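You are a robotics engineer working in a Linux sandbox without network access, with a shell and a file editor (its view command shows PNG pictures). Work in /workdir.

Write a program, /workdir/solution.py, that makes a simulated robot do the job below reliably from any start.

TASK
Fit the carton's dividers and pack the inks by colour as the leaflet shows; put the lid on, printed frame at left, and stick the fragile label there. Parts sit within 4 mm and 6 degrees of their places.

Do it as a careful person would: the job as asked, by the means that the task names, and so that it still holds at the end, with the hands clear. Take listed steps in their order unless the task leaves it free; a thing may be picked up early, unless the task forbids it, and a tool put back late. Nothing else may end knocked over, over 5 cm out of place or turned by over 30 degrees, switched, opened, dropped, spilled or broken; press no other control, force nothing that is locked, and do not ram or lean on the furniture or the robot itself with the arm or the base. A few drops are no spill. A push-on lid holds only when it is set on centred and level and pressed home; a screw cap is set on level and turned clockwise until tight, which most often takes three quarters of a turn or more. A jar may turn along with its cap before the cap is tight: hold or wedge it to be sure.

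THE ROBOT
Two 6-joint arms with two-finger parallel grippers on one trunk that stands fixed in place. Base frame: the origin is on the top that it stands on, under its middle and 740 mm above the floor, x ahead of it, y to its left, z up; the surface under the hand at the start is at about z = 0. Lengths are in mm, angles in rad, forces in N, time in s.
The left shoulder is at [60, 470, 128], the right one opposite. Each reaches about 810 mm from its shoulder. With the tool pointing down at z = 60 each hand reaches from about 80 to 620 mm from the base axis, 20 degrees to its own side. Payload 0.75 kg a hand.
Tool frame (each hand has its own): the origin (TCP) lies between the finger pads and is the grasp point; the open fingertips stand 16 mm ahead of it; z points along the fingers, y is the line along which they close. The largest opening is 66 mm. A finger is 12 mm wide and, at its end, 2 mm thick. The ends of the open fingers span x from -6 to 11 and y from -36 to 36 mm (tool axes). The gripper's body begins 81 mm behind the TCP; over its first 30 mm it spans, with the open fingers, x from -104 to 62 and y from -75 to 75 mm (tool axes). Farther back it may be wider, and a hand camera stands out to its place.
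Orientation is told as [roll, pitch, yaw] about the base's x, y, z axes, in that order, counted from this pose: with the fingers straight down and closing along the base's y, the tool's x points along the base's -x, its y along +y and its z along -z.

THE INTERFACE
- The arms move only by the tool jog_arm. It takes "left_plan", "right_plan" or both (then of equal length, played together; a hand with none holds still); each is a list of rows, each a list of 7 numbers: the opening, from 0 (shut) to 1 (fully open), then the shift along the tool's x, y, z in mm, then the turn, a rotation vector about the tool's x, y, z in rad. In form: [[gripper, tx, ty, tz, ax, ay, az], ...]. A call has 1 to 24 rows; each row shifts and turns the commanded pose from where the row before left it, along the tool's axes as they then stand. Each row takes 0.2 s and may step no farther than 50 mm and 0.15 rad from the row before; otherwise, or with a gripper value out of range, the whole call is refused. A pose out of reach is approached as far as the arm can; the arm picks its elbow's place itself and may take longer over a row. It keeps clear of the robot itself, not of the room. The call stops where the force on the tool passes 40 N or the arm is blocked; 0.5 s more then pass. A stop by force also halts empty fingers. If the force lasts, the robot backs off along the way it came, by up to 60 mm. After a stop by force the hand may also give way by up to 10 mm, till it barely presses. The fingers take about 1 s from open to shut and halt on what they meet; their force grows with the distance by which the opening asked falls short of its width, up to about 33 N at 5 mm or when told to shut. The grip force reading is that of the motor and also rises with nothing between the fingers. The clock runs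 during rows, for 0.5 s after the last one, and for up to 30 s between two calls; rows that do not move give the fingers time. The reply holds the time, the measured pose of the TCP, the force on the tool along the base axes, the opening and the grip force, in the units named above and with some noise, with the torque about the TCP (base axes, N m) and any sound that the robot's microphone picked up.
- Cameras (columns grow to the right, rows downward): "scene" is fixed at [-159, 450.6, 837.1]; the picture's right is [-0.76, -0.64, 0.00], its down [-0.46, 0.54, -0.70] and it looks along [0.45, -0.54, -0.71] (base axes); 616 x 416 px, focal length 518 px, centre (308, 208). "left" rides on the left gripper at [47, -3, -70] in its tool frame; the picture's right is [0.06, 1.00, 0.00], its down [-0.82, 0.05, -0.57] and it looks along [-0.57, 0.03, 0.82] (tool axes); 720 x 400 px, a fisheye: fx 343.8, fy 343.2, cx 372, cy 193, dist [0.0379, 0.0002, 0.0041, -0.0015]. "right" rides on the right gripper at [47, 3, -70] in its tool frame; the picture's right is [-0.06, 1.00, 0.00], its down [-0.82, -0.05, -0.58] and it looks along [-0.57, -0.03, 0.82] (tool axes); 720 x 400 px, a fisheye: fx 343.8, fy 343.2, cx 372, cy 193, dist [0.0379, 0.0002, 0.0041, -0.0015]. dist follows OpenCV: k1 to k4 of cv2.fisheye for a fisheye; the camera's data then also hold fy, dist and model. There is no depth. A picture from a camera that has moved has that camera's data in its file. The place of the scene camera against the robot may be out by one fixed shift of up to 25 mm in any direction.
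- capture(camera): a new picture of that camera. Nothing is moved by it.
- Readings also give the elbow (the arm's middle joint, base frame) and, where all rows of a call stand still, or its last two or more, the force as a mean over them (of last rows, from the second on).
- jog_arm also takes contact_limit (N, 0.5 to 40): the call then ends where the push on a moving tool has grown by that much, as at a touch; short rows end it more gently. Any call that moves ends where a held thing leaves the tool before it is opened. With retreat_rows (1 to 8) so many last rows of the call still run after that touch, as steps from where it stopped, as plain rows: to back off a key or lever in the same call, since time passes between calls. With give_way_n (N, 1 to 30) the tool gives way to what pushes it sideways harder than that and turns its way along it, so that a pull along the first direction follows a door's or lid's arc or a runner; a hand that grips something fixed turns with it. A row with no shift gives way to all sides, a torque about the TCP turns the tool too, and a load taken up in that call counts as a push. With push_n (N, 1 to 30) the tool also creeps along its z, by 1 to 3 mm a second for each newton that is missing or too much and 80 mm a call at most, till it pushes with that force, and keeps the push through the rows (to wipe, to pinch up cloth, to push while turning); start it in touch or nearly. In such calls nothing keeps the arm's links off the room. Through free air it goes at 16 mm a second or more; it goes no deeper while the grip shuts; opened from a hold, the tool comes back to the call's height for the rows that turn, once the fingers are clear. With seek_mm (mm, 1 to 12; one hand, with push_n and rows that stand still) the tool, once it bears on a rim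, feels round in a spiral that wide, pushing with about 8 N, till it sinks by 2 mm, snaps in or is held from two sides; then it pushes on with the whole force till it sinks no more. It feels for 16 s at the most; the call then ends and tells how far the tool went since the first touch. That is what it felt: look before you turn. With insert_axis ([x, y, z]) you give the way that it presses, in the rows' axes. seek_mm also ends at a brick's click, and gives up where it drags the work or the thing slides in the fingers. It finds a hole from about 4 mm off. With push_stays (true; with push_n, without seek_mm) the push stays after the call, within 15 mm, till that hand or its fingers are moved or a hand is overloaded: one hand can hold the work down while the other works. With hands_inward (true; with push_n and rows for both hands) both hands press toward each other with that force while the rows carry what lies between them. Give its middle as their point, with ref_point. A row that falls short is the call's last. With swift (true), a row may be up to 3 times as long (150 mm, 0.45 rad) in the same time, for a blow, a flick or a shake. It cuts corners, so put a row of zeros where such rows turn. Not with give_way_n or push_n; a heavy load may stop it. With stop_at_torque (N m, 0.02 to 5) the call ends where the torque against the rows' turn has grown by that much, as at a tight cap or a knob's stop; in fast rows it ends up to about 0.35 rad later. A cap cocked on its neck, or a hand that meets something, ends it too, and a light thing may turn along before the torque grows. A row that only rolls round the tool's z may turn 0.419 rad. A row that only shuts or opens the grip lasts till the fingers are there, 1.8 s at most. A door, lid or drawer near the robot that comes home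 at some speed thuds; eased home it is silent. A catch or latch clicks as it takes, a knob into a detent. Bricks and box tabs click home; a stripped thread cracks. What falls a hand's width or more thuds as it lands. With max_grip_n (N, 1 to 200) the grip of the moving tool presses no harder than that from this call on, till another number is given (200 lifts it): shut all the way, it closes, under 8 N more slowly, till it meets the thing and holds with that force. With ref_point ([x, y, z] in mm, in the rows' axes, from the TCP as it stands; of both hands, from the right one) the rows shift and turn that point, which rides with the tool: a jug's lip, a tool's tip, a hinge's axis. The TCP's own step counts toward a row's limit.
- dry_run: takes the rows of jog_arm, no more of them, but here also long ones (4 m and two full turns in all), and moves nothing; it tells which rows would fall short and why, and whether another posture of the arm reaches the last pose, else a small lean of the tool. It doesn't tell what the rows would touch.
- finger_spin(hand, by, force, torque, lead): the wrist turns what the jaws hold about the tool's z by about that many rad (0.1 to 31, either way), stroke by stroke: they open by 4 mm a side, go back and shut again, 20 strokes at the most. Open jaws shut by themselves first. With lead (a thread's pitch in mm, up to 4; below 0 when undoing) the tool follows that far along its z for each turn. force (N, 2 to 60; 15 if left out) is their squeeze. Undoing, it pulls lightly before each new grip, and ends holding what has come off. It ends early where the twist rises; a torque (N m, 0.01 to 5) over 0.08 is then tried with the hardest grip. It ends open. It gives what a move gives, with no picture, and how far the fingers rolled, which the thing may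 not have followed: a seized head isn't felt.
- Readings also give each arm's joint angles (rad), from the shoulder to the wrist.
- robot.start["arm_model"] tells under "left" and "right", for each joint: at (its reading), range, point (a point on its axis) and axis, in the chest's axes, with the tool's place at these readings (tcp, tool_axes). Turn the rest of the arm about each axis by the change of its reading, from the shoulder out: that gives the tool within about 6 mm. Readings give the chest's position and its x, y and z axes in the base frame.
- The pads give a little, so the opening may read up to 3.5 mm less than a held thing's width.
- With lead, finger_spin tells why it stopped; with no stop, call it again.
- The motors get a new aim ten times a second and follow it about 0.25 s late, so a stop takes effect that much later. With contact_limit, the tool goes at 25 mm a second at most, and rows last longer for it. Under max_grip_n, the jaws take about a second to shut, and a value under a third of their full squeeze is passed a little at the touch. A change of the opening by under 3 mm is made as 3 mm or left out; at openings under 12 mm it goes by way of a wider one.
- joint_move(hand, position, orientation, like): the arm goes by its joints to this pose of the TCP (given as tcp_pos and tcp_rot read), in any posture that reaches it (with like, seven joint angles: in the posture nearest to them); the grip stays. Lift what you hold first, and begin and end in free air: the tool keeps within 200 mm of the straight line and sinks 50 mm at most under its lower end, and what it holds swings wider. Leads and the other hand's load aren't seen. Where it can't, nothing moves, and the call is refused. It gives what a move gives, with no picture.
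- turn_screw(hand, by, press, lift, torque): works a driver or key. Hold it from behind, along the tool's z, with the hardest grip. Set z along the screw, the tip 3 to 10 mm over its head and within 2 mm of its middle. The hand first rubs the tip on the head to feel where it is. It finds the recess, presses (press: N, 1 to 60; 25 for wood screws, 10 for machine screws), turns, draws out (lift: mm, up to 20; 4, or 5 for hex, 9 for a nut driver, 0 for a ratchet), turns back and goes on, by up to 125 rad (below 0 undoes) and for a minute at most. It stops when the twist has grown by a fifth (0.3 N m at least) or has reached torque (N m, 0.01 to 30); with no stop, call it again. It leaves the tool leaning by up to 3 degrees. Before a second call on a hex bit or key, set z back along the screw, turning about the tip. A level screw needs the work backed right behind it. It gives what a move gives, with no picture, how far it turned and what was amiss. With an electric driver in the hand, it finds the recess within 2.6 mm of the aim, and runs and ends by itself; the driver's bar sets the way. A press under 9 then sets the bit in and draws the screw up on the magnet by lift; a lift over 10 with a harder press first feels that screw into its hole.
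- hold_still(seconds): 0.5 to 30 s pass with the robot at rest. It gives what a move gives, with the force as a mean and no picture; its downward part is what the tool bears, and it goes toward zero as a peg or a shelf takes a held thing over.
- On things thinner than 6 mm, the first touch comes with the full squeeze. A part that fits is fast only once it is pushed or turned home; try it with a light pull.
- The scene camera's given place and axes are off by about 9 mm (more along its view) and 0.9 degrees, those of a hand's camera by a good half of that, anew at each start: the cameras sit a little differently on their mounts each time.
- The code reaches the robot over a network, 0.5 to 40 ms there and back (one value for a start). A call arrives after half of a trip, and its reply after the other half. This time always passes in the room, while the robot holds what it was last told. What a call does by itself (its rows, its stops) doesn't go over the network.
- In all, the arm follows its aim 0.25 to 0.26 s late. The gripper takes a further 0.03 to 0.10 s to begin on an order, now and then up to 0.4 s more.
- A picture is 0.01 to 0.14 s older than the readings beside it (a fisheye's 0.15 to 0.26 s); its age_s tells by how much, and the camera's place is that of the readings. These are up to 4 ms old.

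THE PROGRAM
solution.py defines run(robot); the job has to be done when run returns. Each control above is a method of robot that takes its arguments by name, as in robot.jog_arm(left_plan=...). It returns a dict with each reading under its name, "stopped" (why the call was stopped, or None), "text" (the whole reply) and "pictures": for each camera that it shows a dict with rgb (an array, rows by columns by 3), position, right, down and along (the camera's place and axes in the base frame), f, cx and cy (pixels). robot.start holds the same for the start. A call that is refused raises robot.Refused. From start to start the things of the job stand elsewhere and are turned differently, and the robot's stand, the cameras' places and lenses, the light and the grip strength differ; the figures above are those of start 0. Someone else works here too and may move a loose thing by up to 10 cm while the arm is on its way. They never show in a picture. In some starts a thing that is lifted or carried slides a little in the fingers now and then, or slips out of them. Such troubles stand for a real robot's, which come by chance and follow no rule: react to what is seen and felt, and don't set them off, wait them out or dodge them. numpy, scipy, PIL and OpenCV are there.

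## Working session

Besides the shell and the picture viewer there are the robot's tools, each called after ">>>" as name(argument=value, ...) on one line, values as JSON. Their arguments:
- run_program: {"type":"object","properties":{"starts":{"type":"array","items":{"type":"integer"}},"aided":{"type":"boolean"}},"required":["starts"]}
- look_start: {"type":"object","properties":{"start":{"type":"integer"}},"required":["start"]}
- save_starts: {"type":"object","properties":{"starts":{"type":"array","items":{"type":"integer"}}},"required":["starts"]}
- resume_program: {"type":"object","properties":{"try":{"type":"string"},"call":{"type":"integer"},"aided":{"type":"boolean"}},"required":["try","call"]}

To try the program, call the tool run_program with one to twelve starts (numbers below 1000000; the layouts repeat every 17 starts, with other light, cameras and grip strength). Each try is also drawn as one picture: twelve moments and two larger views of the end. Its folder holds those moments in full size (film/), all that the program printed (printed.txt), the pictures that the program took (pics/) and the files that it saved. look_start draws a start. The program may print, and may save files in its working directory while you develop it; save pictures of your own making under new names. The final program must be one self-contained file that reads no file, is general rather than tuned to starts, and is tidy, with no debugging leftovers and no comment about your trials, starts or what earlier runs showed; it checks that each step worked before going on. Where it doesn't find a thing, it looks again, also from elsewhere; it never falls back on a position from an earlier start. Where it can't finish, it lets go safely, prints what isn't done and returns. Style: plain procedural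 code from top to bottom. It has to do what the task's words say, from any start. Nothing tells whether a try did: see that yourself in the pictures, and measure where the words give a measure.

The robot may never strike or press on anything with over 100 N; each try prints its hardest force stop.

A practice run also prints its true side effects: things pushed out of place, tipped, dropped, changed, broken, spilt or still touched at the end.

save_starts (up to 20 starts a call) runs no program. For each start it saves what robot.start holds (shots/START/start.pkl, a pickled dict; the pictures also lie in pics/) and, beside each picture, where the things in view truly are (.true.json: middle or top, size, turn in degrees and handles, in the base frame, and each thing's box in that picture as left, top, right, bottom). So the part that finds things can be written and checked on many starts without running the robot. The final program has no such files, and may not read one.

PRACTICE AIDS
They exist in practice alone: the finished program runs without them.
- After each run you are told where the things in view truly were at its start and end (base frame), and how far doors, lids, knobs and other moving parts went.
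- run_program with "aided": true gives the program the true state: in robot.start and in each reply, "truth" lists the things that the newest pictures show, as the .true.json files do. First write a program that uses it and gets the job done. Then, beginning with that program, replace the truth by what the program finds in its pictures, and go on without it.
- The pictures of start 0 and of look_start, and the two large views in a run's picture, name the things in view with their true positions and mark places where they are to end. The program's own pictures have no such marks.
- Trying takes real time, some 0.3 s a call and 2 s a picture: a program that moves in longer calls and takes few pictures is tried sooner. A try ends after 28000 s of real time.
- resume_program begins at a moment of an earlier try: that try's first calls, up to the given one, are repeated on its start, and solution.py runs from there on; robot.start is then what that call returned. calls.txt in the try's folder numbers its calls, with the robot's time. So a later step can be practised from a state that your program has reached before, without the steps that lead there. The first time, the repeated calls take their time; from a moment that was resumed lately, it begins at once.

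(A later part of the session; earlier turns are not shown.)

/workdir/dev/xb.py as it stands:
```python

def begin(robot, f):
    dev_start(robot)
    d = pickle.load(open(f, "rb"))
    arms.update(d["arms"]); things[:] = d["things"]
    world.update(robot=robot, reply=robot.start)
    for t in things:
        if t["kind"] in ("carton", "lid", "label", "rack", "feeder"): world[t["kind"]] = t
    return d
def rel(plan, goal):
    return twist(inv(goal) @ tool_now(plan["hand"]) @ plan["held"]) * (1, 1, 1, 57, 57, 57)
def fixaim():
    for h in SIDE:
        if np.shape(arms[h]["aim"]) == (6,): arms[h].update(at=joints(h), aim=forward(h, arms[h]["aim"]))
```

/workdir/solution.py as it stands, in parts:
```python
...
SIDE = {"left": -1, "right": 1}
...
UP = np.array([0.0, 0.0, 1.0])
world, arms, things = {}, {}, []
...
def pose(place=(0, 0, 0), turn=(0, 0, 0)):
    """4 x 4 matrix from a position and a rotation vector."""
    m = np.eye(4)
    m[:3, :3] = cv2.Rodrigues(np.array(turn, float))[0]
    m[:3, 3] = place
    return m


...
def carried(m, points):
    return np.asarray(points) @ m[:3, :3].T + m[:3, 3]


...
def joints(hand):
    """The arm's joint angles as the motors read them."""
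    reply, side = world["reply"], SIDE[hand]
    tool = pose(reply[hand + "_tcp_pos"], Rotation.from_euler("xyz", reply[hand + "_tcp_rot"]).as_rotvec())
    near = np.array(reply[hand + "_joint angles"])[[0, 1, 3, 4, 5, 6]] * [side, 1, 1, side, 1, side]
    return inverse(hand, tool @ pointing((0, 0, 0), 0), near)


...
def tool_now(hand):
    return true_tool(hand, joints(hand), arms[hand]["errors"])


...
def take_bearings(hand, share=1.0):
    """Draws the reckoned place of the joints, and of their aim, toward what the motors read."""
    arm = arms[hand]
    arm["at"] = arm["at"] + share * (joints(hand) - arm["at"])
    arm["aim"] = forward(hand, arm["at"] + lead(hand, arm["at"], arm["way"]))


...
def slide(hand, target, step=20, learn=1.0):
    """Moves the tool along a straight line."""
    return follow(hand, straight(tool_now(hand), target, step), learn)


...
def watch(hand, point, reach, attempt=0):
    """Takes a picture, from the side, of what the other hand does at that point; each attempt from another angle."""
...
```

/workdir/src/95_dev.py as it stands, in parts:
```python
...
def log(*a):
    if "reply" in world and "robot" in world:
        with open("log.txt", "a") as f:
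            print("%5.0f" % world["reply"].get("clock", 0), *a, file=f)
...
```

>>> run_program(starts=[17,19,22,24,26,27,28,29,30,31,32,33], aided=true)

```text
start 17: the program ran to its end; ended at 819 s after 526 calls; force stops 0; side effects: none; picture: runs/024_start17/film.png
truly, at the start (base frame, mm): shallow carton middle [272.0, -87.0, 31.0], turned -169.0 degrees; long divider middle [372.0, 235.0, 29.0], turned -90.0 degrees; short divider middle [334.0, 235.0, 29.0], turned -90.0 degrees; short divider middle [296.0, 235.0, 29.0], turned -90.0 degrees; short divider middle [258.0, 235.0, 29.0], turned -90.0 degrees; red ink bottle middle [299.0, -437.0, 39.0], turned 81.0 degrees; yellow ink bottle middle [173.0, -299.0, 39.0], turned -73.0 degrees; green ink bottle middle [92.0, -43.0, 39.0], turned 1.0 degrees; blue ink bottle middle [489.0, -151.0, 39.0], turned -26.0 degrees; green ink bottle middle [281.0, -265.0, 39.0], turned 112.0 degrees; blue ink bottle middle [388.0, -255.0, 39.0], turned 129.0 degrees; red ink bottle middle [225.0, -364.0, 39.0], turned -95.0 degrees; yellow ink bottle middle [494.0, -350.0, 39.0], turned -168.0 degrees; carton lid middle [585.0, 292.0, 38.0], turned -162.0 degrees; fragile label middle [442.0, -12.0, 75.0], turned -86.0 degrees; label feeder middle [488.0, -9.0, 38.0], turned -86.0 degrees
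truly, at the end (base frame, mm): shallow carton middle [271.0, 49.0, 30.0], turned -92.0 degrees; carton lid middle [271.0, 49.0, 74.0], turned -92.0 degrees; fragile label middle [273.0, 115.0, 88.0], turned -90.0 degrees; desk clock middle [295.0, 472.0, 38.0], turned -180.0 degrees; foam corner middle [285.0, 563.0, 15.0], turned -90.0 degrees; drying capsule middle [415.0, 475.0, 12.0], turned -90.0 degrees; foam corner middle [415.0, 563.0, 15.0], turned -90.0 degrees; foam corner middle [285.0, 655.0, 15.0], turned -90.0 degrees; corner post middle [515.0, 472.0, 50.0], turned -90.0 degrees; corner post middle [515.0, 538.0, 50.0], turned -90.0 degrees; foam corner middle [415.0, 655.0, 15.0], turned -90.0 degrees; corner post middle [515.0, 604.0, 50.0], turned -90.0 degrees; corner post middle [515.0, 670.0, 50.0], turned -90.0 degrees

start 19: the program ran to its end; ended at 557 s after 364 calls; force stops 0; side effects: none; picture: runs/024_start19/film.png
truly, at the start (base frame, mm): shallow carton middle [307.0, -188.0, 31.0], turned -165.0 degrees; long divider middle [372.0, 135.0, 29.0], turned -90.0 degrees; short divider middle [334.0, 135.0, 29.0], turned -90.0 degrees; short divider middle [296.0, 135.0, 29.0], turned -90.0 degrees; short divider middle [258.0, 135.0, 29.0], turned -90.0 degrees; red ink bottle middle [288.0, -421.0, 39.0], turned -151.0 degrees; yellow ink bottle middle [246.0, -500.0, 39.0], turned -158.0 degrees; green ink bottle middle [359.0, -421.0, 39.0], turned -98.0 degrees; blue ink bottle middle [506.0, -436.0, 39.0], turned 61.0 degrees; green ink bottle middle [507.0, -237.0, 39.0], turned 24.0 degrees; blue ink bottle middle [324.0, -343.0, 39.0], turned 92.0 degrees; red ink bottle middle [129.0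, -315.0, 39.0], turned -104.0 degrees; yellow ink bottle middle [148.0, -130.0, 39.0], turned 62.0 degrees; carton lid middle [586.0, 238.0, 38.0], turned -29.0 degrees; fragile label middle [448.0, -121.0, 75.0], turned -89.0 degrees; corner post middle [515.0, 438.0, 50.0], turned -90.0 degrees
truly, at the end (base frame, mm): shallow carton middle [281.0, -37.0, 30.0], turned -90.0 degrees; long divider middle [280.0, -38.0, 30.0], turned -90.0 degrees; short divider middle [281.0, -82.0, 30.0], turned 0.0 degrees; short divider middle [281.0, -37.0, 30.0], turned 1.0 degrees; short divider middle [281.0, 7.0, 30.0], turned 1.0 degrees; red ink bottle middle [305.0, -58.0, 46.0], turned -121.0 degrees; yellow ink bottle middle [303.0, -105.0, 46.0], turned -109.0 degrees; green ink bottle middle [359.0, -421.0, 39.0], turned -98.0 degrees; blue ink bottle middle [523.0, -386.0, 19.0], turned -20.0 degrees; green ink bottle middle [305.0, 32.0, 46.0], turned 53.0 degrees; blue ink bottle middle [301.0, -14.0, 46.0], turned 122.0 degrees; red ink bottle middle [129.0, -315.0, 39.0], turned -104.0 degrees; yellow ink bottle middle [148.0, -130.0, 39.0], turned 62.0 degrees; carton lid middle [586.0, 238.0, 38.0], turned -29.0 degrees; fragile label middle [448.0, -121.0, 75.0], turned -89.0 degrees; desk clock middle [295.0, 372.0, 38.0], turned -180.0 degrees
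Not done: inks, lid, label - lost sight of the blue ink

start 22: the program ran to its end; ended at 532 s after 347 calls; force stops 0; side effects: none; picture: runs/024_start22/film.png
truly, at the start (base frame, mm): shallow carton middle [285.0, -36.0, 31.0], turned -94.0 degrees; long divider middle [372.0, 135.0, 29.0], turned -90.0 degrees; short divider middle [334.0, 135.0, 29.0], turned -90.0 degrees; short divider middle [296.0, 135.0, 29.0], turned -90.0 degrees; short divider middle [258.0, 135.0, 29.0], turned -90.0 degrees; red ink bottle middle [320.0, -397.0, 39.0], turned 129.0 degrees; yellow ink bottle middle [228.0, -474.0, 39.0], turned -99.0 degrees; green ink bottle middle [173.0, -291.0, 39.0], turned 1.0 degrees; blue ink bottle middle [152.0, -125.0, 39.0], turned -22.0 degrees; green ink bottle middle [392.0, -420.0, 39.0], turned -50.0 degrees; blue ink bottle middle [474.0, -439.0, 39.0], turned 38.0 degrees; red ink bottle middle [470.0, -537.0, 39.0], turned 118.0 degrees; yellow ink bottle middle [436.0, -196.0, 39.0], turned 171.0 degrees; carton lid middle [543.0, 135.0, 38.0], turned 158.0 degrees; fragile label middle [428.0, -74.0, 75.0], turned -89.0 degrees; corner post middle [515.0, 438.0, 50.0], turned -90.0 degrees
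truly, at the end (base frame, mm): shallow carton middle [272.0, -112.0, 30.0], turned -90.0 degrees; long divider middle [272.0, -112.0, 30.0], turned -90.0 degrees; short divider middle [272.0, -158.0, 30.0], turned 0.0 degrees; short divider middle [272.0, -112.0, 30.0], turned 1.0 degrees; short divider middle [271.0, -67.0, 30.0], turned 0.0 degrees; red ink bottle middle [296.0, -134.0, 46.0], turned 159.0 degrees; yellow ink bottle middle [228.0, -474.0, 39.0], turned -99.0 degrees; green ink bottle middle [172.0, -288.0, 39.0], turned 2.0 degrees; blue ink bottle middle [296.0, -90.0, 46.0], turned -51.0 degrees; green ink bottle middle [392.0, -420.0, 39.0], turned -50.0 degrees; blue ink bottle middle [474.0, -439.0, 39.0], turned 38.0 degrees; red ink bottle middle [470.0, -537.0, 39.0], turned 118.0 degrees; yellow ink bottle middle [295.0, -180.0, 46.0], turned 161.0 degrees; carton lid middle [543.0, 135.0, 38.0], turned 158.0 degrees; fragile label middle [428.0, -74.0, 75.0], turned -89.0 degrees; drying capsule middle [415.0, 375.0, 12.0], turned -90.0 degrees
Not done: inks, lid, label - the left arm did not get to its place

start 24: the program ran to its end; ended at 803 s after 514 calls; force stops 0; side effects: none; picture: runs/024_start24/film.png
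truly, at the start (base frame, mm): shallow carton middle [293.0, 54.0, 31.0], turned 96.0 degrees; long divider middle [322.0, 285.0, 29.0], turned -90.0 degrees; short divider middle [284.0, 285.0, 29.0], turned -90.0 degrees; short divider middle [246.0, 285.0, 29.0], turned -90.0 degrees; short divider middle [208.0, 285.0, 29.0], turned -90.0 degrees; red ink bottle middle [476.0, -159.0, 39.0], turned 92.0 degrees; yellow ink bottle middle [249.0, -156.0, 39.0], turned -64.0 degrees; green ink bottle middle [337.0, -148.0, 39.0], turned -175.0 degrees; blue ink bottle middle [369.0, -388.0, 39.0], turned 50.0 degrees; green ink bottle middle [140.0, 16.0, 39.0], turned 142.0 degrees; blue ink bottle middle [151.0, -151.0, 39.0], turned 87.0 degrees; red ink bottle middle [249.0, -343.0, 39.0], turned 15.0 degrees; yellow ink bottle middle [405.0, -276.0, 39.0], turned 150.0 degrees; carton lid middle [488.0, 373.0, 38.0], turned 27.0 degrees; fragile label middle [400.0, 10.0, 75.0], turned -90.0 degrees; label feeder middle [446.0, 10.0, 38.0], turned -90.0 degrees
truly, at the end (base frame, mm): shallow carton middle [257.0, -14.0, 30.0], turned -90.0 degrees; carton lid middle [257.0, -15.0, 74.0], turned -89.0 degrees; fragile label middle [255.0, 50.0, 88.0], turned -91.0 degrees; desk clock middle [245.0, 522.0, 38.0], turned -180.0 degrees; foam corner middle [235.0, 613.0, 15.0], turned -90.0 degrees; corner post middle [465.0, 522.0, 50.0], turned -90.0 degrees; corner post middle [465.0, 588.0, 50.0], turned -90.0 degrees; foam corner middle [235.0, 705.0, 15.0], turned -90.0 degrees; corner post middle [465.0, 654.0, 50.0], turned -90.0 degrees; foam corner middle [365.0, 705.0, 15.0], turned -90.0 degrees; corner post middle [465.0, 720.0, 50.0],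 turned -90.0 degrees

start 26: the program ran to its end; ended at 794 s after 513 calls; force stops 0; side effects: none; picture: runs/024_start26/film.png
truly, at the start (base frame, mm): shallow carton middle [290.0, -32.0, 31.0], turned -26.0 degrees; long divider middle [372.0, 285.0, 29.0], turned -90.0 degrees; short divider middle [334.0, 285.0, 29.0], turned -90.0 degrees; short divider middle [296.0, 285.0, 29.0], turned -90.0 degrees; short divider middle [258.0, 285.0, 29.0], turned -90.0 degrees; red ink bottle middle [491.0, -172.0, 39.0], turned -180.0 degrees; yellow ink bottle middle [339.0, -301.0, 39.0], turned -70.0 degrees; green ink bottle middle [263.0, -419.0, 39.0], turned 125.0 degrees; blue ink bottle middle [554.0, -221.0, 39.0], turned -5.0 degrees; green ink bottle middle [424.0, -166.0, 39.0], turned -168.0 degrees; blue ink bottle middle [190.0, -345.0, 39.0], turned -33.0 degrees; red ink bottle middle [358.0, -383.0, 39.0], turned -117.0 degrees; yellow ink bottle middle [90.0, -181.0, 39.0], turned -16.0 degrees; carton lid middle [569.0, 391.0, 38.0], turned -13.0 degrees; fragile label middle [443.0, 48.0, 75.0], turned -95.0 degrees; label feeder middle [489.0, 44.0, 38.0], turned -95.0 degrees
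truly, at the end (base frame, mm): shallow carton middle [272.0, -11.0, 30.0], turned -89.0 degrees; carton lid middle [272.0, -10.0, 74.0], turned -89.0 degrees; fragile label middle [271.0, 56.0, 88.0], turned -91.0 degrees; desk clock middle [295.0, 522.0, 38.0], turned -180.0 degrees; foam corner middle [285.0, 613.0, 15.0], turned -90.0 degrees; drying capsule middle [415.0, 525.0, 12.0], turned -90.0 degrees; foam corner middle [415.0, 613.0, 15.0], turned -90.0 degrees; corner post middle [515.0, 522.0, 50.0], turned -90.0 degrees; foam corner middle [285.0, 705.0, 15.0], turned -90.0 degrees; corner post middle [515.0, 588.0, 50.0], turned -90.0 degrees; foam corner middle [415.0, 705.0, 15.0], turned -90.0 degrees; corner post middle [515.0, 654.0, 50.0], turned -90.0 degrees

start 27: the program ran to its end; ended at 801 s after 512 calls; force stops 0; side effects: none; picture: runs/024_start27/film.png
truly, at the start (base frame, mm): shallow carton middle [294.0, -42.0, 31.0], turned -178.0 degrees; long divider middle [372.0, 285.0, 29.0], turned -90.0 degrees; short divider middle [334.0, 285.0, 29.0], turned -90.0 degrees; short divider middle [296.0, 285.0, 29.0], turned -90.0 degrees; short divider middle [258.0, 285.0, 29.0], turned -90.0 degrees; red ink bottle middle [449.0, -203.0, 39.0], turned -145.0 degrees; yellow ink bottle middle [141.0, -140.0, 39.0], turned 114.0 degrees; green ink bottle middle [518.0, -222.0, 39.0], turned 96.0 degrees; blue ink bottle middle [361.0, -207.0, 39.0], turned -10.0 degrees; green ink bottle middle [263.0, -157.0, 39.0], turned -82.0 degrees; blue ink bottle middle [405.0, -131.0, 39.0], turned -100.0 degrees; red ink bottle middle [414.0, -320.0, 39.0], turned 115.0 degrees; yellow ink bottle middle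 [266.0, -330.0, 39.0], turned -52.0 degrees; carton lid middle [497.0, 378.0, 38.0], turned -82.0 degrees; fragile label middle [450.0, 10.0, 75.0], turned -90.0 degrees; label feeder middle [496.0, 10.0, 38.0], turned -90.0 degrees
truly, at the end (base frame, mm): shallow carton middle [276.0, -13.0, 30.0], turned -89.0 degrees; carton lid middle [275.0, -14.0, 74.0], turned -89.0 degrees; fragile label middle [274.0, 53.0, 88.0], turned -89.0 degrees; desk clock middle [295.0, 522.0, 38.0], turned -180.0 degrees; foam corner middle [285.0, 613.0, 15.0], turned -90.0 degrees; drying capsule middle [415.0, 525.0, 12.0], turned -90.0 degrees; foam corner middle [415.0, 613.0, 15.0], turned -90.0 degrees; corner post middle [515.0, 522.0, 50.0], turned -90.0 degrees; foam corner middle [285.0, 705.0, 15.0], turned -90.0 degrees; corner post middle [515.0, 588.0, 50.0], turned -90.0 degrees; foam corner middle [415.0, 705.0, 15.0], turned -90.0 degrees; corner post middle [515.0, 654.0, 50.0], turned -90.0 degrees

start 28: the program ran to its end; ended at 899 s after 581 calls; force stops 0; side effects: none; picture: runs/024_start28/film.png
truly, at the start (base frame, mm): shallow carton middle [316.0, -68.0, 31.0], turned -43.0 degrees; long divider middle [372.0, 235.0, 29.0], turned -90.0 degrees; short divider middle [334.0, 235.0, 29.0], turned -90.0 degrees; short divider middle [296.0, 235.0, 29.0], turned -90.0 degrees; short divider middle [258.0, 235.0, 29.0], turned -90.0 degrees; red ink bottle middle [479.0, -177.0, 39.0], turned -48.0 degrees; yellow ink bottle middle [158.0, -178.0, 39.0], turned -62.0 degrees; green ink bottle middle [247.0, -230.0, 39.0], turned -30.0 degrees; blue ink bottle middle [443.0, -329.0, 39.0], turned 63.0 degrees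; green ink bottle middle [503.0, -261.0, 39.0], turned 30.0 degrees; blue ink bottle middle [339.0, -290.0, 39.0], turned 82.0 degrees; red ink bottle middle [179.0, -333.0, 39.0], turned 117.0 degrees; yellow ink bottle middle [262.0, -470.0, 39.0], turned 24.0 degrees; carton lid middle [472.0, 246.0, 38.0], turned 100.0 degrees; fragile label middle [450.0, -40.0, 75.0], turned -90.0 degrees; corner post middle [515.0, 472.0, 50.0], turned -90.0 degrees
truly, at the end (base frame, mm): shallow carton middle [276.0, 37.0, 30.0], turned -92.0 degrees; carton lid middle [277.0, 38.0, 74.0], turned -92.0 degrees; fragile label middle [280.0, 104.0, 88.0], turned -91.0 degrees; desk clock middle [295.0, 472.0, 38.0], turned -180.0 degrees; foam corner middle [285.0, 563.0, 15.0], turned -90.0 degrees; drying capsule middle [415.0, 475.0, 12.0], turned -90.0 degrees; foam corner middle [415.0, 563.0, 15.0], turned -90.0 degrees; foam corner middle [285.0, 655.0, 15.0], turned -90.0 degrees; corner post middle [515.0, 472.0, 50.0], turned -90.0 degrees; corner post middle [515.0, 538.0, 50.0], turned -90.0 degrees; foam corner middle [415.0, 655.0, 15.0], turned -90.0 degrees; corner post middle [515.0, 604.0, 50.0], turned -90.0 degrees; corner post middle [515.0, 670.0, 50.0], turned -90.0 degrees

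start 29: the program ran to its end; ended at 877 s after 586 calls; force stops 0; side effects: none; picture: runs/024_start29/film.png
truly, at the start (base frame, mm): shallow carton middle [290.0, 40.0, 31.0], turned -174.0 degrees; long divider middle [372.0, 285.0, 29.0], turned -90.0 degrees; short divider middle [334.0, 285.0, 29.0], turned -90.0 degrees; short divider middle [296.0, 285.0, 29.0], turned -90.0 degrees; short divider middle [258.0, 285.0, 29.0], turned -90.0 degrees; red ink bottle middle [130.0, -74.0, 39.0], turned 30.0 degrees; yellow ink bottle middle [355.0, -411.0, 39.0], turned -9.0 degrees; green ink bottle middle [146.0, -201.0, 39.0], turned 87.0 degrees; blue ink bottle middle [325.0, -263.0, 39.0], turned -30.0 degrees; green ink bottle middle [487.0, -184.0, 39.0], turned 110.0 degrees; blue ink bottle middle [413.0, -135.0, 39.0], turned -5.0 degrees; red ink bottle middle [310.0, -329.0, 39.0], turned 93.0 degrees; yellow ink bottle middle [239.0, -268.0, 39.0], turned 82.0 degrees; carton lid middle [572.0, 364.0, 38.0], turned 137.0 degrees; fragile label middle [438.0, 74.0, 75.0], turned -82.0 degrees; label feeder middle [483.0, 80.0, 38.0], turned -82.0 degrees
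truly, at the end (base frame, mm): shallow carton middle [278.0, -10.0, 30.0], turned -90.0 degrees; carton lid middle [279.0, -10.0, 74.0], turned -90.0 degrees; fragile label middle [279.0, 58.0, 88.0], turned -90.0 degrees; desk clock middle [295.0, 522.0, 38.0], turned -180.0 degrees; drying capsule middle [415.0, 525.0, 12.0], turned -90.0 degrees; corner post middle [515.0, 522.0, 50.0], turned -90.0 degrees; corner post middle [515.0, 588.0, 50.0], turned -90.0 degrees; corner post middle [515.0, 654.0, 50.0], turned -90.0 degrees

start 30: the program ran to its end; ended at 589 s after 400 calls; force stops 0; side effects: none; picture: runs/024_start30/film.png
truly, at the start (base frame, mm): shallow carton middle [343.0, -127.0, 31.0], turned 92.0 degrees; long divider middle [372.0, 135.0, 29.0], turned -90.0 degrees; short divider middle [334.0, 135.0, 29.0], turned -90.0 degrees; short divider middle [296.0, 135.0, 29.0], turned -90.0 degrees; short divider middle [258.0, 135.0, 29.0], turned -90.0 degrees; red ink bottle middle [258.0, -385.0, 39.0], turned 129.0 degrees; yellow ink bottle middle [174.0, -323.0, 39.0], turned 137.0 degrees; green ink bottle middle [102.0, -345.0, 39.0], turned 96.0 degrees; blue ink bottle middle [362.0, -389.0, 39.0], turned -156.0 degrees; green ink bottle middle [251.0, -552.0, 39.0], turned -77.0 degrees; blue ink bottle middle [481.0, -381.0, 39.0], turned -168.0 degrees; red ink bottle middle [450.0, -120.0, 39.0], turned 35.0 degrees; yellow ink bottle middle [157.0, -96.0, 39.0], turned 80.0 degrees; carton lid middle [569.0, 191.0, 38.0], turned -165.0 degrees; fragile label middle [443.0, -251.0, 75.0], turned -87.0 degrees; foam corner middle [415.0, 463.0, 15.0], turned -90.0 degrees
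truly, at the end (base frame, mm): shallow carton middle [280.0, -36.0, 30.0], turned -89.0 degrees; long divider middle [280.0, -36.0, 30.0], turned -89.0 degrees; short divider middle [280.0, -82.0, 30.0], turned 1.0 degrees; short divider middle [280.0, -36.0, 30.0], turned 2.0 degrees; short divider middle [278.0, 8.0, 30.0], turned 1.0 degrees; red ink bottle middle [258.0, -385.0, 39.0], turned 129.0 degrees; yellow ink bottle middle [304.0, -104.0, 46.0], turned 108.0 degrees; green ink bottle middle [102.0, -345.0, 39.0], turned 96.0 degrees; blue ink bottle middle [304.0, -12.0, 46.0], turned -125.0 degrees; green ink bottle middle [301.0, 32.0, 46.0], turned -6.0 degrees; blue ink bottle middle [258.0, -105.0, 46.0], turned -157.0 degrees; red ink bottle middle [300.0, -57.0, 46.0], turned 45.0 degrees; yellow ink bottle middle [157.0, -96.0, 39.0], turned 80.0 degrees; carton lid middle [569.0, 191.0, 38.0], turned -165.0 degrees; fragile label middle [443.0, -251.0, 75.0], turned -87.0 degrees; desk clock middle [295.0, 372.0, 38.0], turned -180.0 degrees
Not done: inks, lid, label - could not grip the green ink

start 31: the program ran to its end; ended at 846 s after 528 calls; force stops 0; side effects: none; picture: runs/024_start31/film.png
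truly, at the start (base frame, mm): shallow carton middle [306.0, 59.0, 31.0], turned 98.0 degrees; long divider middle [372.0, 285.0, 29.0], turned -90.0 degrees; short divider middle [334.0, 285.0, 29.0], turned -90.0 degrees; short divider middle [296.0, 285.0, 29.0], turned -90.0 degrees; short divider middle [258.0, 285.0, 29.0], turned -90.0 degrees; red ink bottle middle [431.0, -297.0, 39.0], turned -148.0 degrees; yellow ink bottle middle [286.0, -237.0, 39.0], turned -101.0 degrees; green ink bottle middle [369.0, -221.0, 39.0], turned 103.0 degrees; blue ink bottle middle [112.0, -72.0, 39.0], turned -100.0 degrees; green ink bottle middle [118.0, 90.0, 39.0], turned -159.0 degrees; blue ink bottle middle [440.0, -366.0, 39.0], turned 165.0 degrees; red ink bottle middle [221.0, -157.0, 39.0], turned -129.0 degrees; yellow ink bottle middle [514.0, -181.0, 39.0], turned 143.0 degrees; carton lid middle [462.0, 333.0, 38.0], turned -95.0 degrees; fragile label middle [420.0, 9.0, 75.0], turned -88.0 degrees; label feeder middle [466.0, 11.0, 38.0], turned -88.0 degrees
truly, at the end (base frame, mm): shallow carton middle [276.0, 80.0, 30.0], turned -91.0 degrees; carton lid middle [276.0, 79.0, 74.0], turned -91.0 degrees; fragile label middle [275.0, 147.0, 88.0], turned -89.0 degrees; desk clock middle [295.0, 522.0, 38.0], turned -180.0 degrees; foam corner middle [285.0, 613.0, 15.0], turned -90.0 degrees; drying capsule middle [415.0, 525.0, 12.0], turned -90.0 degrees; foam corner middle [415.0, 613.0, 15.0], turned -90.0 degrees; corner post middle [515.0, 522.0, 50.0], turned -90.0 degrees; foam corner middle [285.0, 705.0, 15.0], turned -90.0 degrees; corner post middle [515.0, 588.0, 50.0], turned -90.0 degrees; foam corner middle [415.0, 705.0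, 15.0], turned -90.0 degrees; corner post middle [515.0, 654.0, 50.0], turned -90.0 degrees

start 32: the program ran to its end; ended at 831 s after 546 calls; force stops 0; side effects: none; picture: runs/024_start32/film.png
truly, at the start (base frame, mm): shallow carton middle [301.0, -8.0, 31.0], turned 175.0 degrees; long divider middle [372.0, 285.0, 29.0], turned -90.0 degrees; short divider middle [334.0, 285.0, 29.0], turned -90.0 degrees; short divider middle [296.0, 285.0, 29.0], turned -90.0 degrees; short divider middle [258.0, 285.0, 29.0], turned -90.0 degrees; red ink bottle middle [286.0, -149.0, 39.0], turned -164.0 degrees; yellow ink bottle middle [390.0, -321.0, 39.0], turned -144.0 degrees; green ink bottle middle [419.0, 137.0, 39.0], turned 96.0 degrees; blue ink bottle middle [500.0, -163.0, 39.0], turned -3.0 degrees; green ink bottle middle [87.0, -248.0, 39.0], turned 55.0 degrees; blue ink bottle middle [442.0, -172.0, 39.0], turned 99.0 degrees; red ink bottle middle [147.0, 99.0, 39.0], turned 124.0 degrees; yellow ink bottle middle [197.0, -129.0, 39.0], turned 119.0 degrees; carton lid middle [491.0, 376.0, 38.0], turned -68.0 degrees; fragile label middle [445.0, -11.0, 75.0], turned -87.0 degrees; label feeder middle [491.0, -9.0, 38.0], turned -87.0 degrees
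truly, at the end (base frame, mm): shallow carton middle [280.0, 62.0, 30.0], turned -91.0 degrees; carton lid middle [279.0, 61.0, 74.0], turned -91.0 degrees; fragile label middle [280.0, 128.0, 88.0], turned -89.0 degrees; desk clock middle [295.0, 522.0, 38.0], turned -180.0 degrees; foam corner middle [285.0, 613.0, 15.0], turned -90.0 degrees; drying capsule middle [415.0, 525.0, 12.0], turned -90.0 degrees; foam corner middle [415.0, 613.0, 15.0], turned -90.0 degrees; corner post middle [515.0, 522.0, 50.0], turned -90.0 degrees; foam corner middle [285.0, 705.0, 15.0], turned -90.0 degrees; corner post middle [515.0, 588.0, 50.0], turned -90.0 degrees; foam corner middle [415.0, 705.0, 15.0], turned -90.0 degrees; corner post middle [515.0, 654.0, 50.0], turned -90.0 degrees

start 33: the program ran to its end; ended at 230 s after 127 calls; force stops 0; side effects: none; picture: runs/024_start33/film.png
truly, at the start (base frame, mm): shallow carton middle [269.0, -1.0, 31.0], turned 37.0 degrees; long divider middle [322.0, 235.0, 29.0], turned -90.0 degrees; short divider middle [284.0, 235.0, 29.0], turned -90.0 degrees; short divider middle [246.0, 235.0, 29.0], turned -90.0 degrees; short divider middle [208.0, 235.0, 29.0], turned -90.0 degrees; red ink bottle middle [300.0, -342.0, 39.0], turned -23.0 degrees; yellow ink bottle middle [120.0, -109.0, 39.0], turned 90.0 degrees; green ink bottle middle [171.0, -198.0, 39.0], turned -52.0 degrees; blue ink bottle middle [305.0, -245.0, 39.0], turned -125.0 degrees; green ink bottle middle [403.0, -309.0, 39.0], turned 173.0 degrees; blue ink bottle middle [463.0, -176.0, 39.0], turned -64.0 degrees; red ink bottle middle [105.0, 13.0, 39.0], turned -122.0 degrees; yellow ink bottle middle [218.0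, -348.0, 39.0], turned 15.0 degrees; carton lid middle [470.0, 283.0, 38.0], turned 11.0 degrees; fragile label middle [400.0, -40.0, 75.0], turned -90.0 degrees; label feeder middle [446.0, -40.0, 38.0], turned -90.0 degrees
truly, at the end (base frame, mm): shallow carton middle [239.0, 42.0, 31.0], turned -90.0 degrees; long divider middle [239.0, 41.0, 30.0], turned -90.0 degrees; short divider middle [288.0, 235.0, 43.0], turned -90.0 degrees; short divider middle [246.0, 235.0, 29.0], turned -90.0 degrees; short divider middle [208.0, 235.0, 29.0], turned -90.0 degrees; red ink bottle middle [300.0, -342.0, 39.0], turned -23.0 degrees; yellow ink bottle middle [120.0, -109.0, 39.0], turned 90.0 degrees; green ink bottle middle [171.0, -198.0, 39.0], turned -52.0 degrees; blue ink bottle middle [305.0, -245.0, 39.0], turned -125.0 degrees; green ink bottle middle [403.0, -309.0, 39.0], turned 173.0 degrees; blue ink bottle middle [463.0, -176.0, 39.0], turned -64.0 degrees; red ink bottle middle [105.0, 13.0, 39.0], turned -122.0 degrees; yellow ink bottle middle [218.0, -348.0, 39.0], turned 15.0 degrees; carton lid middle [470.0, 283.0, 38.0], turned 11.0 degrees; fragile label middle [400.0, -40.0, 75.0], turned -90.0 degrees; desk clock middle [245.0, 472.0, 38.0], turned -180.0 degrees
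Not done: dividers, inks, lid, label - the right arm did not get to its place
```

```bash
cd /workdir; python3 dev/sum.py 024 70 | cut -c1-900
```

```text
024_start17 819s label 0.2 -0.3 z88 yaw 2 lid z74 t0 | 365:NOTE doubt yellow ink; 548:OFF green ink [2.7, 2.3, 1.5, 0.0, 0.0]; 622:BLOCKED red ink; 679:q carton 0.50 0.50 moved 0.5; 710:NOTE swing right [ 0.7  0.2  1.9 -0.5 -0.2  1.7] None; 736:q lid 0.55 0.55 moved 0.8; 756:NOTE swing right [ 1.1 -0.1  1.9  1.2  0.2  0.2] None; 814:OFF label [-3.4, 6.2, 1.5, 2.0, 0.0]
024_start19 557s label 119.5 -380.9 z75 yaw -60 lid z38 t0 | 208:NOTE put back short divider; 225:h short 14; 247:inhand short [0.79, -5.6, -0.2, 12.9]; 260:h short 5; 292:BLOCKED short divider; 525:STOP right stopped in row 6 (right hand): the held thing left the tool; 525:SLIPPED blue ink [ 494.3 -415.   102.5] [ 502.9 -443.4    0. ]; 528:q blue ink 0.23 0.23 moved 8.4; 530:q blue ink 0.27 0.50 moved 40.1; 535:q blue ink 0.03 0.43 moved 30.9; 542:q blue ink 0.00 0.40 moved 73.1; 549:q blue ink 0.03 0.03 moved 0.2; 549:STUCK lost sight of the blue ink
024_start22 532s label 94.5 236.9 z75 yaw -247 lid z38 t0 | 177:BLOCKED long divider; 191:BLOCKED long divider; 278:RETAKE short divider [-4.3 -1.6 -3.9  0.  -0.   0. ]; 503:NOTE short of target left [-34.  117.9 -21.6  -0.1   0.1  -0.1] [-1.3 ; 504:NOTE short of target left [-34.2 117.9 -21.6  -0.1   0.1  -0.1] [-1.3 ; 504:STUCK the left arm did not get to its place
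024_start24 803s label 1.2 -0.9 z88 yaw -2 lid z74 t0 | 193:NOTE doubt long divider; 469:h green 8; 678:inhand lid [0.63, -0.4, 4.2, 3.3]; 699:NOTE swing left [-0.8  0.2  1.9  1.  -0.2  0.5] None; 739:NOTE swing left [-0.9 -0.4  2.4  0.8  0.2  0.4] None; 798:OFF label [0.1, -4.4, 1.5, -2.0, 0.0]
024_start26 794s label 0.2 0.2 z88 yaw -2 lid z74 t0 | 215:inhand short [0.8, -2.9, -0.4, -5.2]; 305:NOTE doubt short divider; 462:OFF green ink [-2.9, 2.0, 1.5, 0.0, 0.0]; 664:q carton 0.62 0.62 moved 0.4; 686:NOTE swing left [-0.7  0.2  1.9  0.7 -0.3  0.9] None; 726:NOTE swing left [-1.1 -0.4  2.3 -1.   0.2  2.1] None; 788:OFF label [-2.9, -3.5, 1.5, -2.0, 0.0]
024_start27 801s label -0.8 0.2 z88 yaw 0 lid z74 t0 | 221:q carton 0.60 0.60 moved 1.4; 367:NOTE doubt yellow ink; 544:OFF green ink [-0.8, 2.8, 1.5, 0.0, 0.0]; 693:NOTE swing left [-0.7  0.3  1.7  1.2 -0.2  0.4] None; 734:NOTE swing left [-0.9 -0.4  2.3  1.   0.2  0.3] None
024_start28 900s label 0.1 0.7 z88 yaw 1 lid z74 t0 | 518:STOP right stopped in row 6 (right hand): the held thing left the tool; 518:SLIPPED green ink [ 497.9 -246.4  100.3] [ 504.5 -262.5    0. ]; 632:BLOCKED red ink; 649:BLOCKED red ink; 651:NOTE put back red ink; 670:h red i 5; 676:MOVED red ink [ 181.5 -332.5] [ 160.7 -334.9]; 736:MOVED lid [476.8 245.9] [490.9 157.3]; 764:q carton 0.64 0.64 moved 0.6; 764:inhand lid [0.65, -0.3, -1.2, 4.3]; 790:NOTE swing right [ 0.7  0.2  1.9 -0.4 -0.2  1.6] None; 817:q lid 0.56 0.56 moved 0.5; 837:NOTE swing right [ 1.1 -0.1  1.9  1.2  0.2  0.2] None; 894:OFF label [-2.6, 4.1, 1.5, 1.0, 0.0]
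024_start29 877s label -1.8 0.0 z88 yaw 0 lid z74 t0 | 466:BLOCKED green ink; 476:BLOCKED green ink; 478:NOTE put back green ink; 519:BLOCKED green ink; 653:OFF yellow ink [-2.3, 3.7, 1.5, 0.0, 0.0]; 671:RETAKE red ink [-0.4  1.2  3.9  0.   0.   0. ]; 682:RETAKE red ink [-1.8  1.4 -4.9 -0.  -0.  -0. ]; 770:NOTE swing left [-0.6  0.1  2.   0.7 -0.2  0.7] None; 810:NOTE swing left [-0.8 -0.4  2.4  0.9  0.2  0.2] None
024_start30 589s label 302.3 394.3 z75 yaw 78 lid z38 t0 | 353:NOTE doubt yellow ink; 522:RETAKE green ink [ -0.5  -0.  -16.2  -0.    0.   -0. ]; 531:RETAKE green ink [ -0.7   0.2 -16.7   0.   -0.   -0. ]; 540:RETAKE green ink [  0.1  -0.5 -14.7   0.   -0.   -0. ]; 548:RETAKE green ink [ -0.5   0.4 -17.1   0.   -0.   -0. ]; 557:RETAKE green ink [ -0.2  -0.5 -15.4   0.   -0.    0. ]; 566:RETAKE green ink [ -0.7  -0.4 -16.2  -0.   -0.   -0. ]; 575:RETAKE green ink [ -0.4  -0.6 -16.1  -0.   -0.   -0. ]; 577:STUCK could not grip the green ink
024_start31 846s label -1.8 -2.2 z88 yaw 2 lid z74 t0 | 404:OFF red ink [0.3, 3.3, 0.5, 0.0, 0.0]; 636:OFF yellow ink [1.7, 2.7, 1.5, 0.0, 0.0]; 695:MOVED lid [461.3 334.1] [491.4 248.6]; 715:q carton 0.56 0.56 moved 1.6; 738:NOTE swing right [ 0.9  0.2  1.9 -0.3 -0.2  1.6] None; 763:q lid 0.60 0.60 moved 0.4; 783:NOTE swing right [1.1 0.  1.8 1.2 0.2 0.2] None; 841:OFF label [-3.9, 6.3, 1.5, 2.0, 0.0]
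024_start32 831s label -0.8 -0.2 z88 yaw 2 lid z74 t0 | 182:NOTE doubt long divider; 299:inhand short [0.57, 3.1, -0.2, -1.6]; 311:BLOCKED short divider; 314:inhand short [0.68, 2.0, -0.2, 4.4]; 492:NOTE doubt green ink; 525:STOP right stopped in row 5 (right hand): the held thing left the tool; 525:SLIPPED blue ink [ 438.9 -171.1   97.8] [ 440.6 -170.8    0. ]; 693:q carton 0.57 0.57 moved 0.9; 720:NOTE swing right [ 0.8  0.2  1.9 -0.6 -0.2  1.7] None; 746:q lid 0.57 0.57 moved 1.4; 766:NOTE swing right [1.1 0.  1.8 1.2 0.2 0.2] None; 825:OFF label [-2.6, 6.5, 1.5, 2.0, 0.0]
024_start33 230s label -64.1 -303.7 z75 yaw -101 lid z38 t0 | 201:NOTE short of target right [-53.1 113.1  41.8   0.4   0.2   0.7] [ 1.3; 202:NOTE short of target right [-53.1 112.1  41.3   0.4   0.2   0.7] [ 1.3; 202:STUCK the right arm did not get to its place; 221:h short 13
```

```bash
cd /workdir && grep -B7 "STUCK" runs/024_start22/log.txt | cut -c1-220; grep -B9 "STUCK" runs/024_start33/log.txt | cut -c1-220;  grep -A3 "refresh green" runs/024_start30/log.txt | tail -8 | cut -c1-200; grep -n "" runs/024_start22/calls.txt | sed -n 322,334p; grep -n "" runs/024_start33/calls.txt | sed -n 104,114p; ls runs/024_start22/k* runs/024_start33/k* | tail -60 | tr '\n' ' ' | sed 's/runs.024_start//g'
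```

```text
  477       seated 1.00 [ 0.6 -0.6  0.7  0.4  0.6  0. ]
  477     done true-est [ 1.6 -0.6  1.5] yaw 0 tilt 0 | carton [-0.3 -0.7 -0.5]
  480       refresh green ink 1.00 1.00 moved 0.2
  482       hover green ink ('0.97 1.00', array([ 0.2,  0.4, -0. ]))
  488 take green ink right mark 23 lean 0.0 21.9 [-0.4  1.3 -0.5]
  503 NOTE short of target left [-34.  117.9 -21.6  -0.1   0.1  -0.1] [-1.3  0.2  1.3  0.2  1.5 -0.8] [-1.5  0.4  1.1  0.3  1.4 -0.9]
  504 NOTE short of target left [-34.2 117.9 -21.6  -0.1   0.1  -0.1] [-1.3  0.2  1.3  0.2  1.5 -0.8] [-1.5  0.4  1.1  0.3  1.4 -0.9]
  504 STUCK the left arm did not get to its place
  178    lower end [1.7 1.3] height 0.7
  184       refresh carton 1.00 1.00 moved 2.5
  184       seated 0.73 [ 0.   0.2  0.2 -0.4 -0.  -0.2]
  184     done true-est [ 0.  -1.   0.5] yaw -0 tilt 0 | carton [-0.6  1.   0.5]
  186       refresh short divider 0.94 0.94 moved 0.5
  188       hover short divider ('0.98 1.00', array([0.4, 0.3, 0.3]))
  194 take short divider left mark 16 lean 0.0 1.9 [ 0.4 -0.6  0.1]
  201 NOTE short of target right [-53.1 113.1  41.8   0.4   0.2   0.7] [ 1.3 -0.1  1.9 -0.1  1.   0.2] [ 0.8  0.1  1.7  0.5  1.2 -1.4]
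  202 NOTE short of target right [-53.1 112.1  41.3   0.4   0.2   0.7] [ 1.3 -0.1  1.9 -0.1  1.   0.2] [ 0.8  0.1  1.7  0.5  1.2 -1.4]
  202 STUCK the right arm did not get to its place
  557 RETAKE green ink [ -0.2  -0.5 -15.4   0.   -0.    0. ]
  561       refresh green ink 1.00 1.00 moved 0.2
  562       hover green ink ('1.00 1.00', array([-0.3, -0.2,  0. ]))
  566 RETAKE green ink [ -0.7  -0.4 -16.2  -0.   -0.   -0. ]
  570       refresh green ink 1.00 1.00 moved 0.1
  571       hover green ink ('1.00 1.00', array([-0.2, -0.1,  0. ]))
  575 RETAKE green ink [ -0.4  -0.6 -16.1  -0.   -0.   -0. ]
  577 STUCK could not grip the green ink
322:322 484.6 s jog_arm
323:323 485.9 s jog_arm
324:324 487.8 s jog_arm
325:325 489.0 s jog_arm
326:326 493.9 s jog_arm
327:327 497.7 s jog_arm
328:328 502.4 s jog_arm
329:329 503.4 s jog_arm
330:330 504.3 s jog_arm
331:331 508.9 s jog_arm
332:332 512.0 s jog_arm
333:333 513.4 s jog_arm
334:334 514.7 s jog_arm
104:104 189.2 s jog_arm
105:105 190.5 s jog_arm
106:106 191.8 s jog_arm
107:107 193.7 s jog_arm
108:108 195.1 s jog_arm
109:109 199.6 s jog_arm
110:110 200.9 s jog_arm
111:111 201.8 s jog_arm
112:112 206.2 s jog_arm
113:113 210.3 s jog_arm
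114:114 211.6 s jog_arm
22/k001_look.pkl 22/k002_hover.pkl 22/k003_look.pkl 22/k004_look.pkl 22/k005_look.pkl 22/k006_hover.pkl 22/k007_watch.pkl 22/k008_watch.pkl 22/k009_watch.pkl 22/k010_look.pkl 22/k011_seated.pkl 22/k012_look.pkl 22/k013_look.pkl 22/k014_hover.pkl 22/k015_watch.pkl 22/k016_look.pkl 22/k017_seated.pkl 22/k018_look.pkl 22/k019_hover.pkl 22/k020_look.pkl 22/k021_hover.pkl 22/k022_watch.pkl 22/k023_look.pkl 22/k024_seated.pkl 22/k025_look.pkl 22/k026_hover.pkl 22/k027_watch.pkl 22/k028_look.pkl 22/k029_seated.pkl 22/k030_look.pkl 22/k031_hover.pkl 22/k032_watch.pkl 22/k033_look.pkl 22/k034_seated.pkl 22/k035_look.pkl 22/k036_hover.pkl 22/k037_watch.pkl 22/k038_look.pkl 22/k039_seated.pkl 22/k040_look.pkl 22/k041_hover.pkl 22/k042_watch.pkl 22/k043_look.pkl 22/k044_seated.pkl 22/k045_look.pkl 22/k046_hover.pkl 33/k001_look.pkl 33/k002_hover.pkl 33/k003_look.pkl 33/k004_look.pkl 33/k005_hover.pkl 33/k006_watch.pkl 33/k007_look.pkl 33/k008_seated.pkl 33/k009_look.pkl 33/k010_hover.pkl 
```

```bash
cd /workdir && sed -n '/^  19[0-9]/,/^  29[5-9]/p' runs/024_start19/log.txt | cut -c1-170 | head -50
```

```text
  192 take short divider left mark -7 lean 0.6 1.8 [-0.6  1.5 -0.9]
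  208       refresh carton 0.78 0.78 moved 0.8
  208     before true-est [ 1.6 -0.5 -3.7] yaw 0 tilt 3 | carton [-2.   4.2  0.5]
  208       in hand 0.81 [ 2.3 -0.8 -2.7  0.2 -4.   0.1]
  208 NOTE put back short divider
  218       e0 [ 0.7 -0.4 -0.7]
  225    lower end [ 2.9 -4.2] height 13.7
  230       refresh short divider 0.94 0.94 moved 8.9
  234       hover short divider ('0.66 0.67', array([ 2.4, -1.7,  0.1]))
  239 take short divider left mark -7 lean 0.6 2.2 [-0.9  0.4 -0.5]
  247       refresh carton 0.81 0.81 moved 0.2
  247     before true-est [-4.8 -0.7 13.3] yaw 1 tilt 1 | carton [-2.   4.2  0.5]
  247       in hand 0.79 [-5.6 -0.2 12.9  0.1 -0.3 -0.1]
  247     over true-est [ 0.8 -0.5  0.4] yaw 1 tilt 1 | carton [-2.   4.2  0.5]
  252       e0 [ 1.   0.7 -2.2]
  260    lower end [ 2.2 -1.2] height 5.3
  266       refresh carton 1.00 1.00 moved 1.2
  266       seated 0.86 [-0.1  0.5  1.7 -0.2 -0.6  0.2]
  266     done true-est [1.2 1.  0.5] yaw 0 tilt 0 | carton [-1.7  3.1  0.5]
  269       refresh short divider 1.00 1.00 moved 0.6
  271       hover short divider ('1.00 1.00', array([ 0. , -0.3,  0.1]))
  277 take short divider left mark 12 lean 0.0 2.0 [ 0.4  1.9 -0.1]
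  285       refresh carton 0.94 0.94 moved 0.7
  285     before true-est [-0.4  0.5  1. ] yaw 1 tilt 1 | carton [-1.7  3.1  0.5]
  285       in hand 0.88 [-0.5 -0.1  1.1  0.2 -0.2 -0.4]
  285     over true-est [ 0.1  0.7 -0.2] yaw 1 tilt 1 | carton [-1.7  3.1  0.5]
  289       e0 [-0.3 -0.2 -3.5]
  291    lower end [-0.2 -0.7] height 41.6
  292 BLOCKED short divider
  292     blocked true-est [ 0.2  0.6 -1.1] yaw 1 tilt 0 | carton [-1.7  3.1  0.5]
  295       refresh carton 0.92 0.92 moved 1.0
```

```bash
cd /workdir && cat > dev/x9.py <<'E'

def extra(t):
    return " | ".join(l for l in t.split("\n") if not l.startswith(("left_", "right_", "clock", "chest")))[:900]
def run(robot):
    import os, glob
    s = os.getcwd().split("start")[-1]
    f = {"22": "k046_hover", "33": "k010_hover"}.get(s)
    f = "/workdir/runs/024_start%s/%s.pkl" % (s, f) if f else sorted(glob.glob("/workdir/runs/024_start30/k*_hover.pkl"))[-7]
    d = begin(robot, f)
    np.set_printoptions(precision=2, suppress=True)
    for h in SIDE: take_bearings(h)
    real = robot.jog_arm
    class R:
        def jog_arm(self, **k):
            t0 = time.time(); q = robot.dry_run(**k); log("DRY", time.time() - t0, {a: b for a, b in q.items() if a != "text" and not a.startswith(("left", "right", "chest"))}, extra(q["text"]))
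            r = real(**k); log("JOG", len(list(k.values())[0]), r["stopped"], extra(r["text"])); return r
        def __getattr__(self, n): return getattr(robot, n)
    world["robot"] = R()
    for h in SIDE: log(h, joints(h), tool_now(h)[:3, 3])
    try:
        if s == "30":
            T = tool_now("right"); slide("right", T @ pose((0, 0, 33)), 6)
        else:
            watch("left" if s == "22" else "right", carried(world["carton"]["pose"], UP * 60), 290)
    except Stuck as e: log(e)
    for h in SIDE: log(h, joints(h), tool_now(h)[:3, 3])
E
cat src/[0-8]*.py src/95_dev.py dev/xb.py dev/x9.py > solution.py; grep -n "RETAKE" -B3 runs/024_start30/log.txt | head -4; awk '$2>510 && $2<524' runs/024_start30/calls.txt; ls runs/024_start30/k*hover* | tail -7 | head -1
```

```text
113-  510     done true-est [-0.5 -1.2  1.5] yaw 0 tilt 0 | carton [-3.   0.  -0.5]
114-  518       refresh green ink 1.00 1.00 moved 0.7
115-  519       hover green ink ('0.97 1.00', array([ 0.4, -0.2,  0. ]))
116:  522 RETAKE green ink [ -0.5  -0.  -16.2  -0.    0.   -0. ]
333 510.1 s capture
334 515.7 s jog_arm
335 517.5 s jog_arm
336 517.5 s capture
337 519.1 s jog_arm
338 519.1 s capture
339 520.5 s jog_arm
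340 521.6 s jog_arm
341 522.3 s jog_arm
342 523.5 s jog_arm
runs/024_start30/k054_hover.pkl
```

>>> resume_program(try="024_start33", call=109)

```text
start 33: the program ran to its end; ended at 202 s after 4 calls; force stops 0; side effects: ink short0 is still touched; picture: runs/025_start33/film.png
truly, at the start (base frame, mm): shallow carton middle [269.0, -1.0, 31.0], turned 37.0 degrees; long divider middle [322.0, 235.0, 29.0], turned -90.0 degrees; short divider middle [284.0, 235.0, 29.0], turned -90.0 degrees; short divider middle [246.0, 235.0, 29.0], turned -90.0 degrees; short divider middle [208.0, 235.0, 29.0], turned -90.0 degrees; red ink bottle middle [300.0, -342.0, 39.0], turned -23.0 degrees; yellow ink bottle middle [120.0, -109.0, 39.0], turned 90.0 degrees; green ink bottle middle [171.0, -198.0, 39.0], turned -52.0 degrees; blue ink bottle middle [305.0, -245.0, 39.0], turned -125.0 degrees; green ink bottle middle [403.0, -309.0, 39.0], turned 173.0 degrees; blue ink bottle middle [463.0, -176.0, 39.0], turned -64.0 degrees; red ink bottle middle [105.0, 13.0, 39.0], turned -122.0 degrees; yellow ink bottle middle [218.0, -348.0, 39.0], turned 15.0 degrees; carton lid middle [470.0, 283.0, 38.0], turned 11.0 degrees; fragile label middle [400.0, -40.0, 75.0], turned -90.0 degrees; label feeder middle [446.0, -40.0, 38.0], turned -90.0 degrees
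truly, at the end (base frame, mm): shallow carton middle [239.0, 42.0, 31.0], turned -90.0 degrees; long divider middle [239.0, 41.0, 30.0], turned -90.0 degrees; short divider middle [236.0, -4.0, 117.0], turned 0.0 degrees; short divider middle [246.0, 235.0, 29.0], turned -90.0 degrees; short divider middle [208.0, 235.0, 29.0], turned -90.0 degrees; red ink bottle middle [300.0, -342.0, 39.0], turned -23.0 degrees; yellow ink bottle middle [120.0, -109.0, 39.0], turned 90.0 degrees; green ink bottle middle [171.0, -198.0, 39.0], turned -52.0 degrees; blue ink bottle middle [305.0, -245.0, 39.0], turned -125.0 degrees; green ink bottle middle [403.0, -309.0, 39.0], turned 173.0 degrees; blue ink bottle middle [463.0, -176.0, 39.0], turned -64.0 degrees; red ink bottle middle [105.0, 13.0, 39.0], turned -122.0 degrees; yellow ink bottle middle [218.0, -348.0, 39.0], turned 15.0 degrees; carton lid middle [470.0, 283.0, 38.0], turned 11.0 degrees; fragile label middle [400.0, -40.0, 75.0], turned -90.0 degrees; label feeder middle [446.0, -40.0, 38.0], turned -90.0 degrees
```

```bash
cd /workdir && cat runs/025_start33/log.txt | cut -c1-1100
```

```text
  200 left [-1.25  0.52  1.11 -0.    1.51 -1.26] [216.6   -5.01 138.02]
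  200 right [ 1.48 -0.2   2.04 -0.27  0.87  0.64] [ 136.34 -104.01  176.89]
  200 DRY 0.17923998832702637 {'stopped': None, 'pictures': {}} right hand would fall short: row 5, 6, 7 (row 5: the arm would meet the other arm; short by 13.0 mm and 0.087 rad; another posture of the arm reaches the last pose)
  200 JOG 15 None right hand out of reach, approached as far as the arm can: row 5 (row 5: the arm would meet the other arm; short by 13.0 mm and 0.087 rad) | right joints allow a turn about the tool's z of: [2.793, -3.142]
  201 NOTE short of target right [-54.03 109.46  38.74   0.37   0.15   0.71] [ 1.3  -0.12  1.93 -0.08  0.97  0.16] [ 0.75  0.11  1.66  0.52  1.23 -1.36]
  201 DRY 0.12102556228637695 {'stopped': None, 'pictures': {}} right hand would fall short: row 2, 3, 4 (row 2: the arm would meet the other arm; short by 14.0 mm and 0.087 rad; another posture of the arm reaches the last pose)
  201 JOG 12 None right hand out of reach, approached as far as the arm can: row 2 (row 2: the arm would meet the other arm; short by 14.0 mm and 0.087 rad) | right joints allow a turn about the tool's z of: [2.793, -3.142]
  202 NOTE short of target right [-54.19 109.42  38.61   0.37   0.15   0.71] [ 1.3  -0.12  1.93 -0.08  0.97  0.15] [ 0.75  0.11  1.66  0.52  1.23 -1.36]
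  202 the right arm did not get to its place
  202 left [-1.25  0.52  1.11 -0.    1.51 -1.26] [216.6   -5.01 137.82]
  202 right [ 1.3  -0.12  1.93 -0.08  0.97  0.15] [ 176.33 -103.96  175.02]
```

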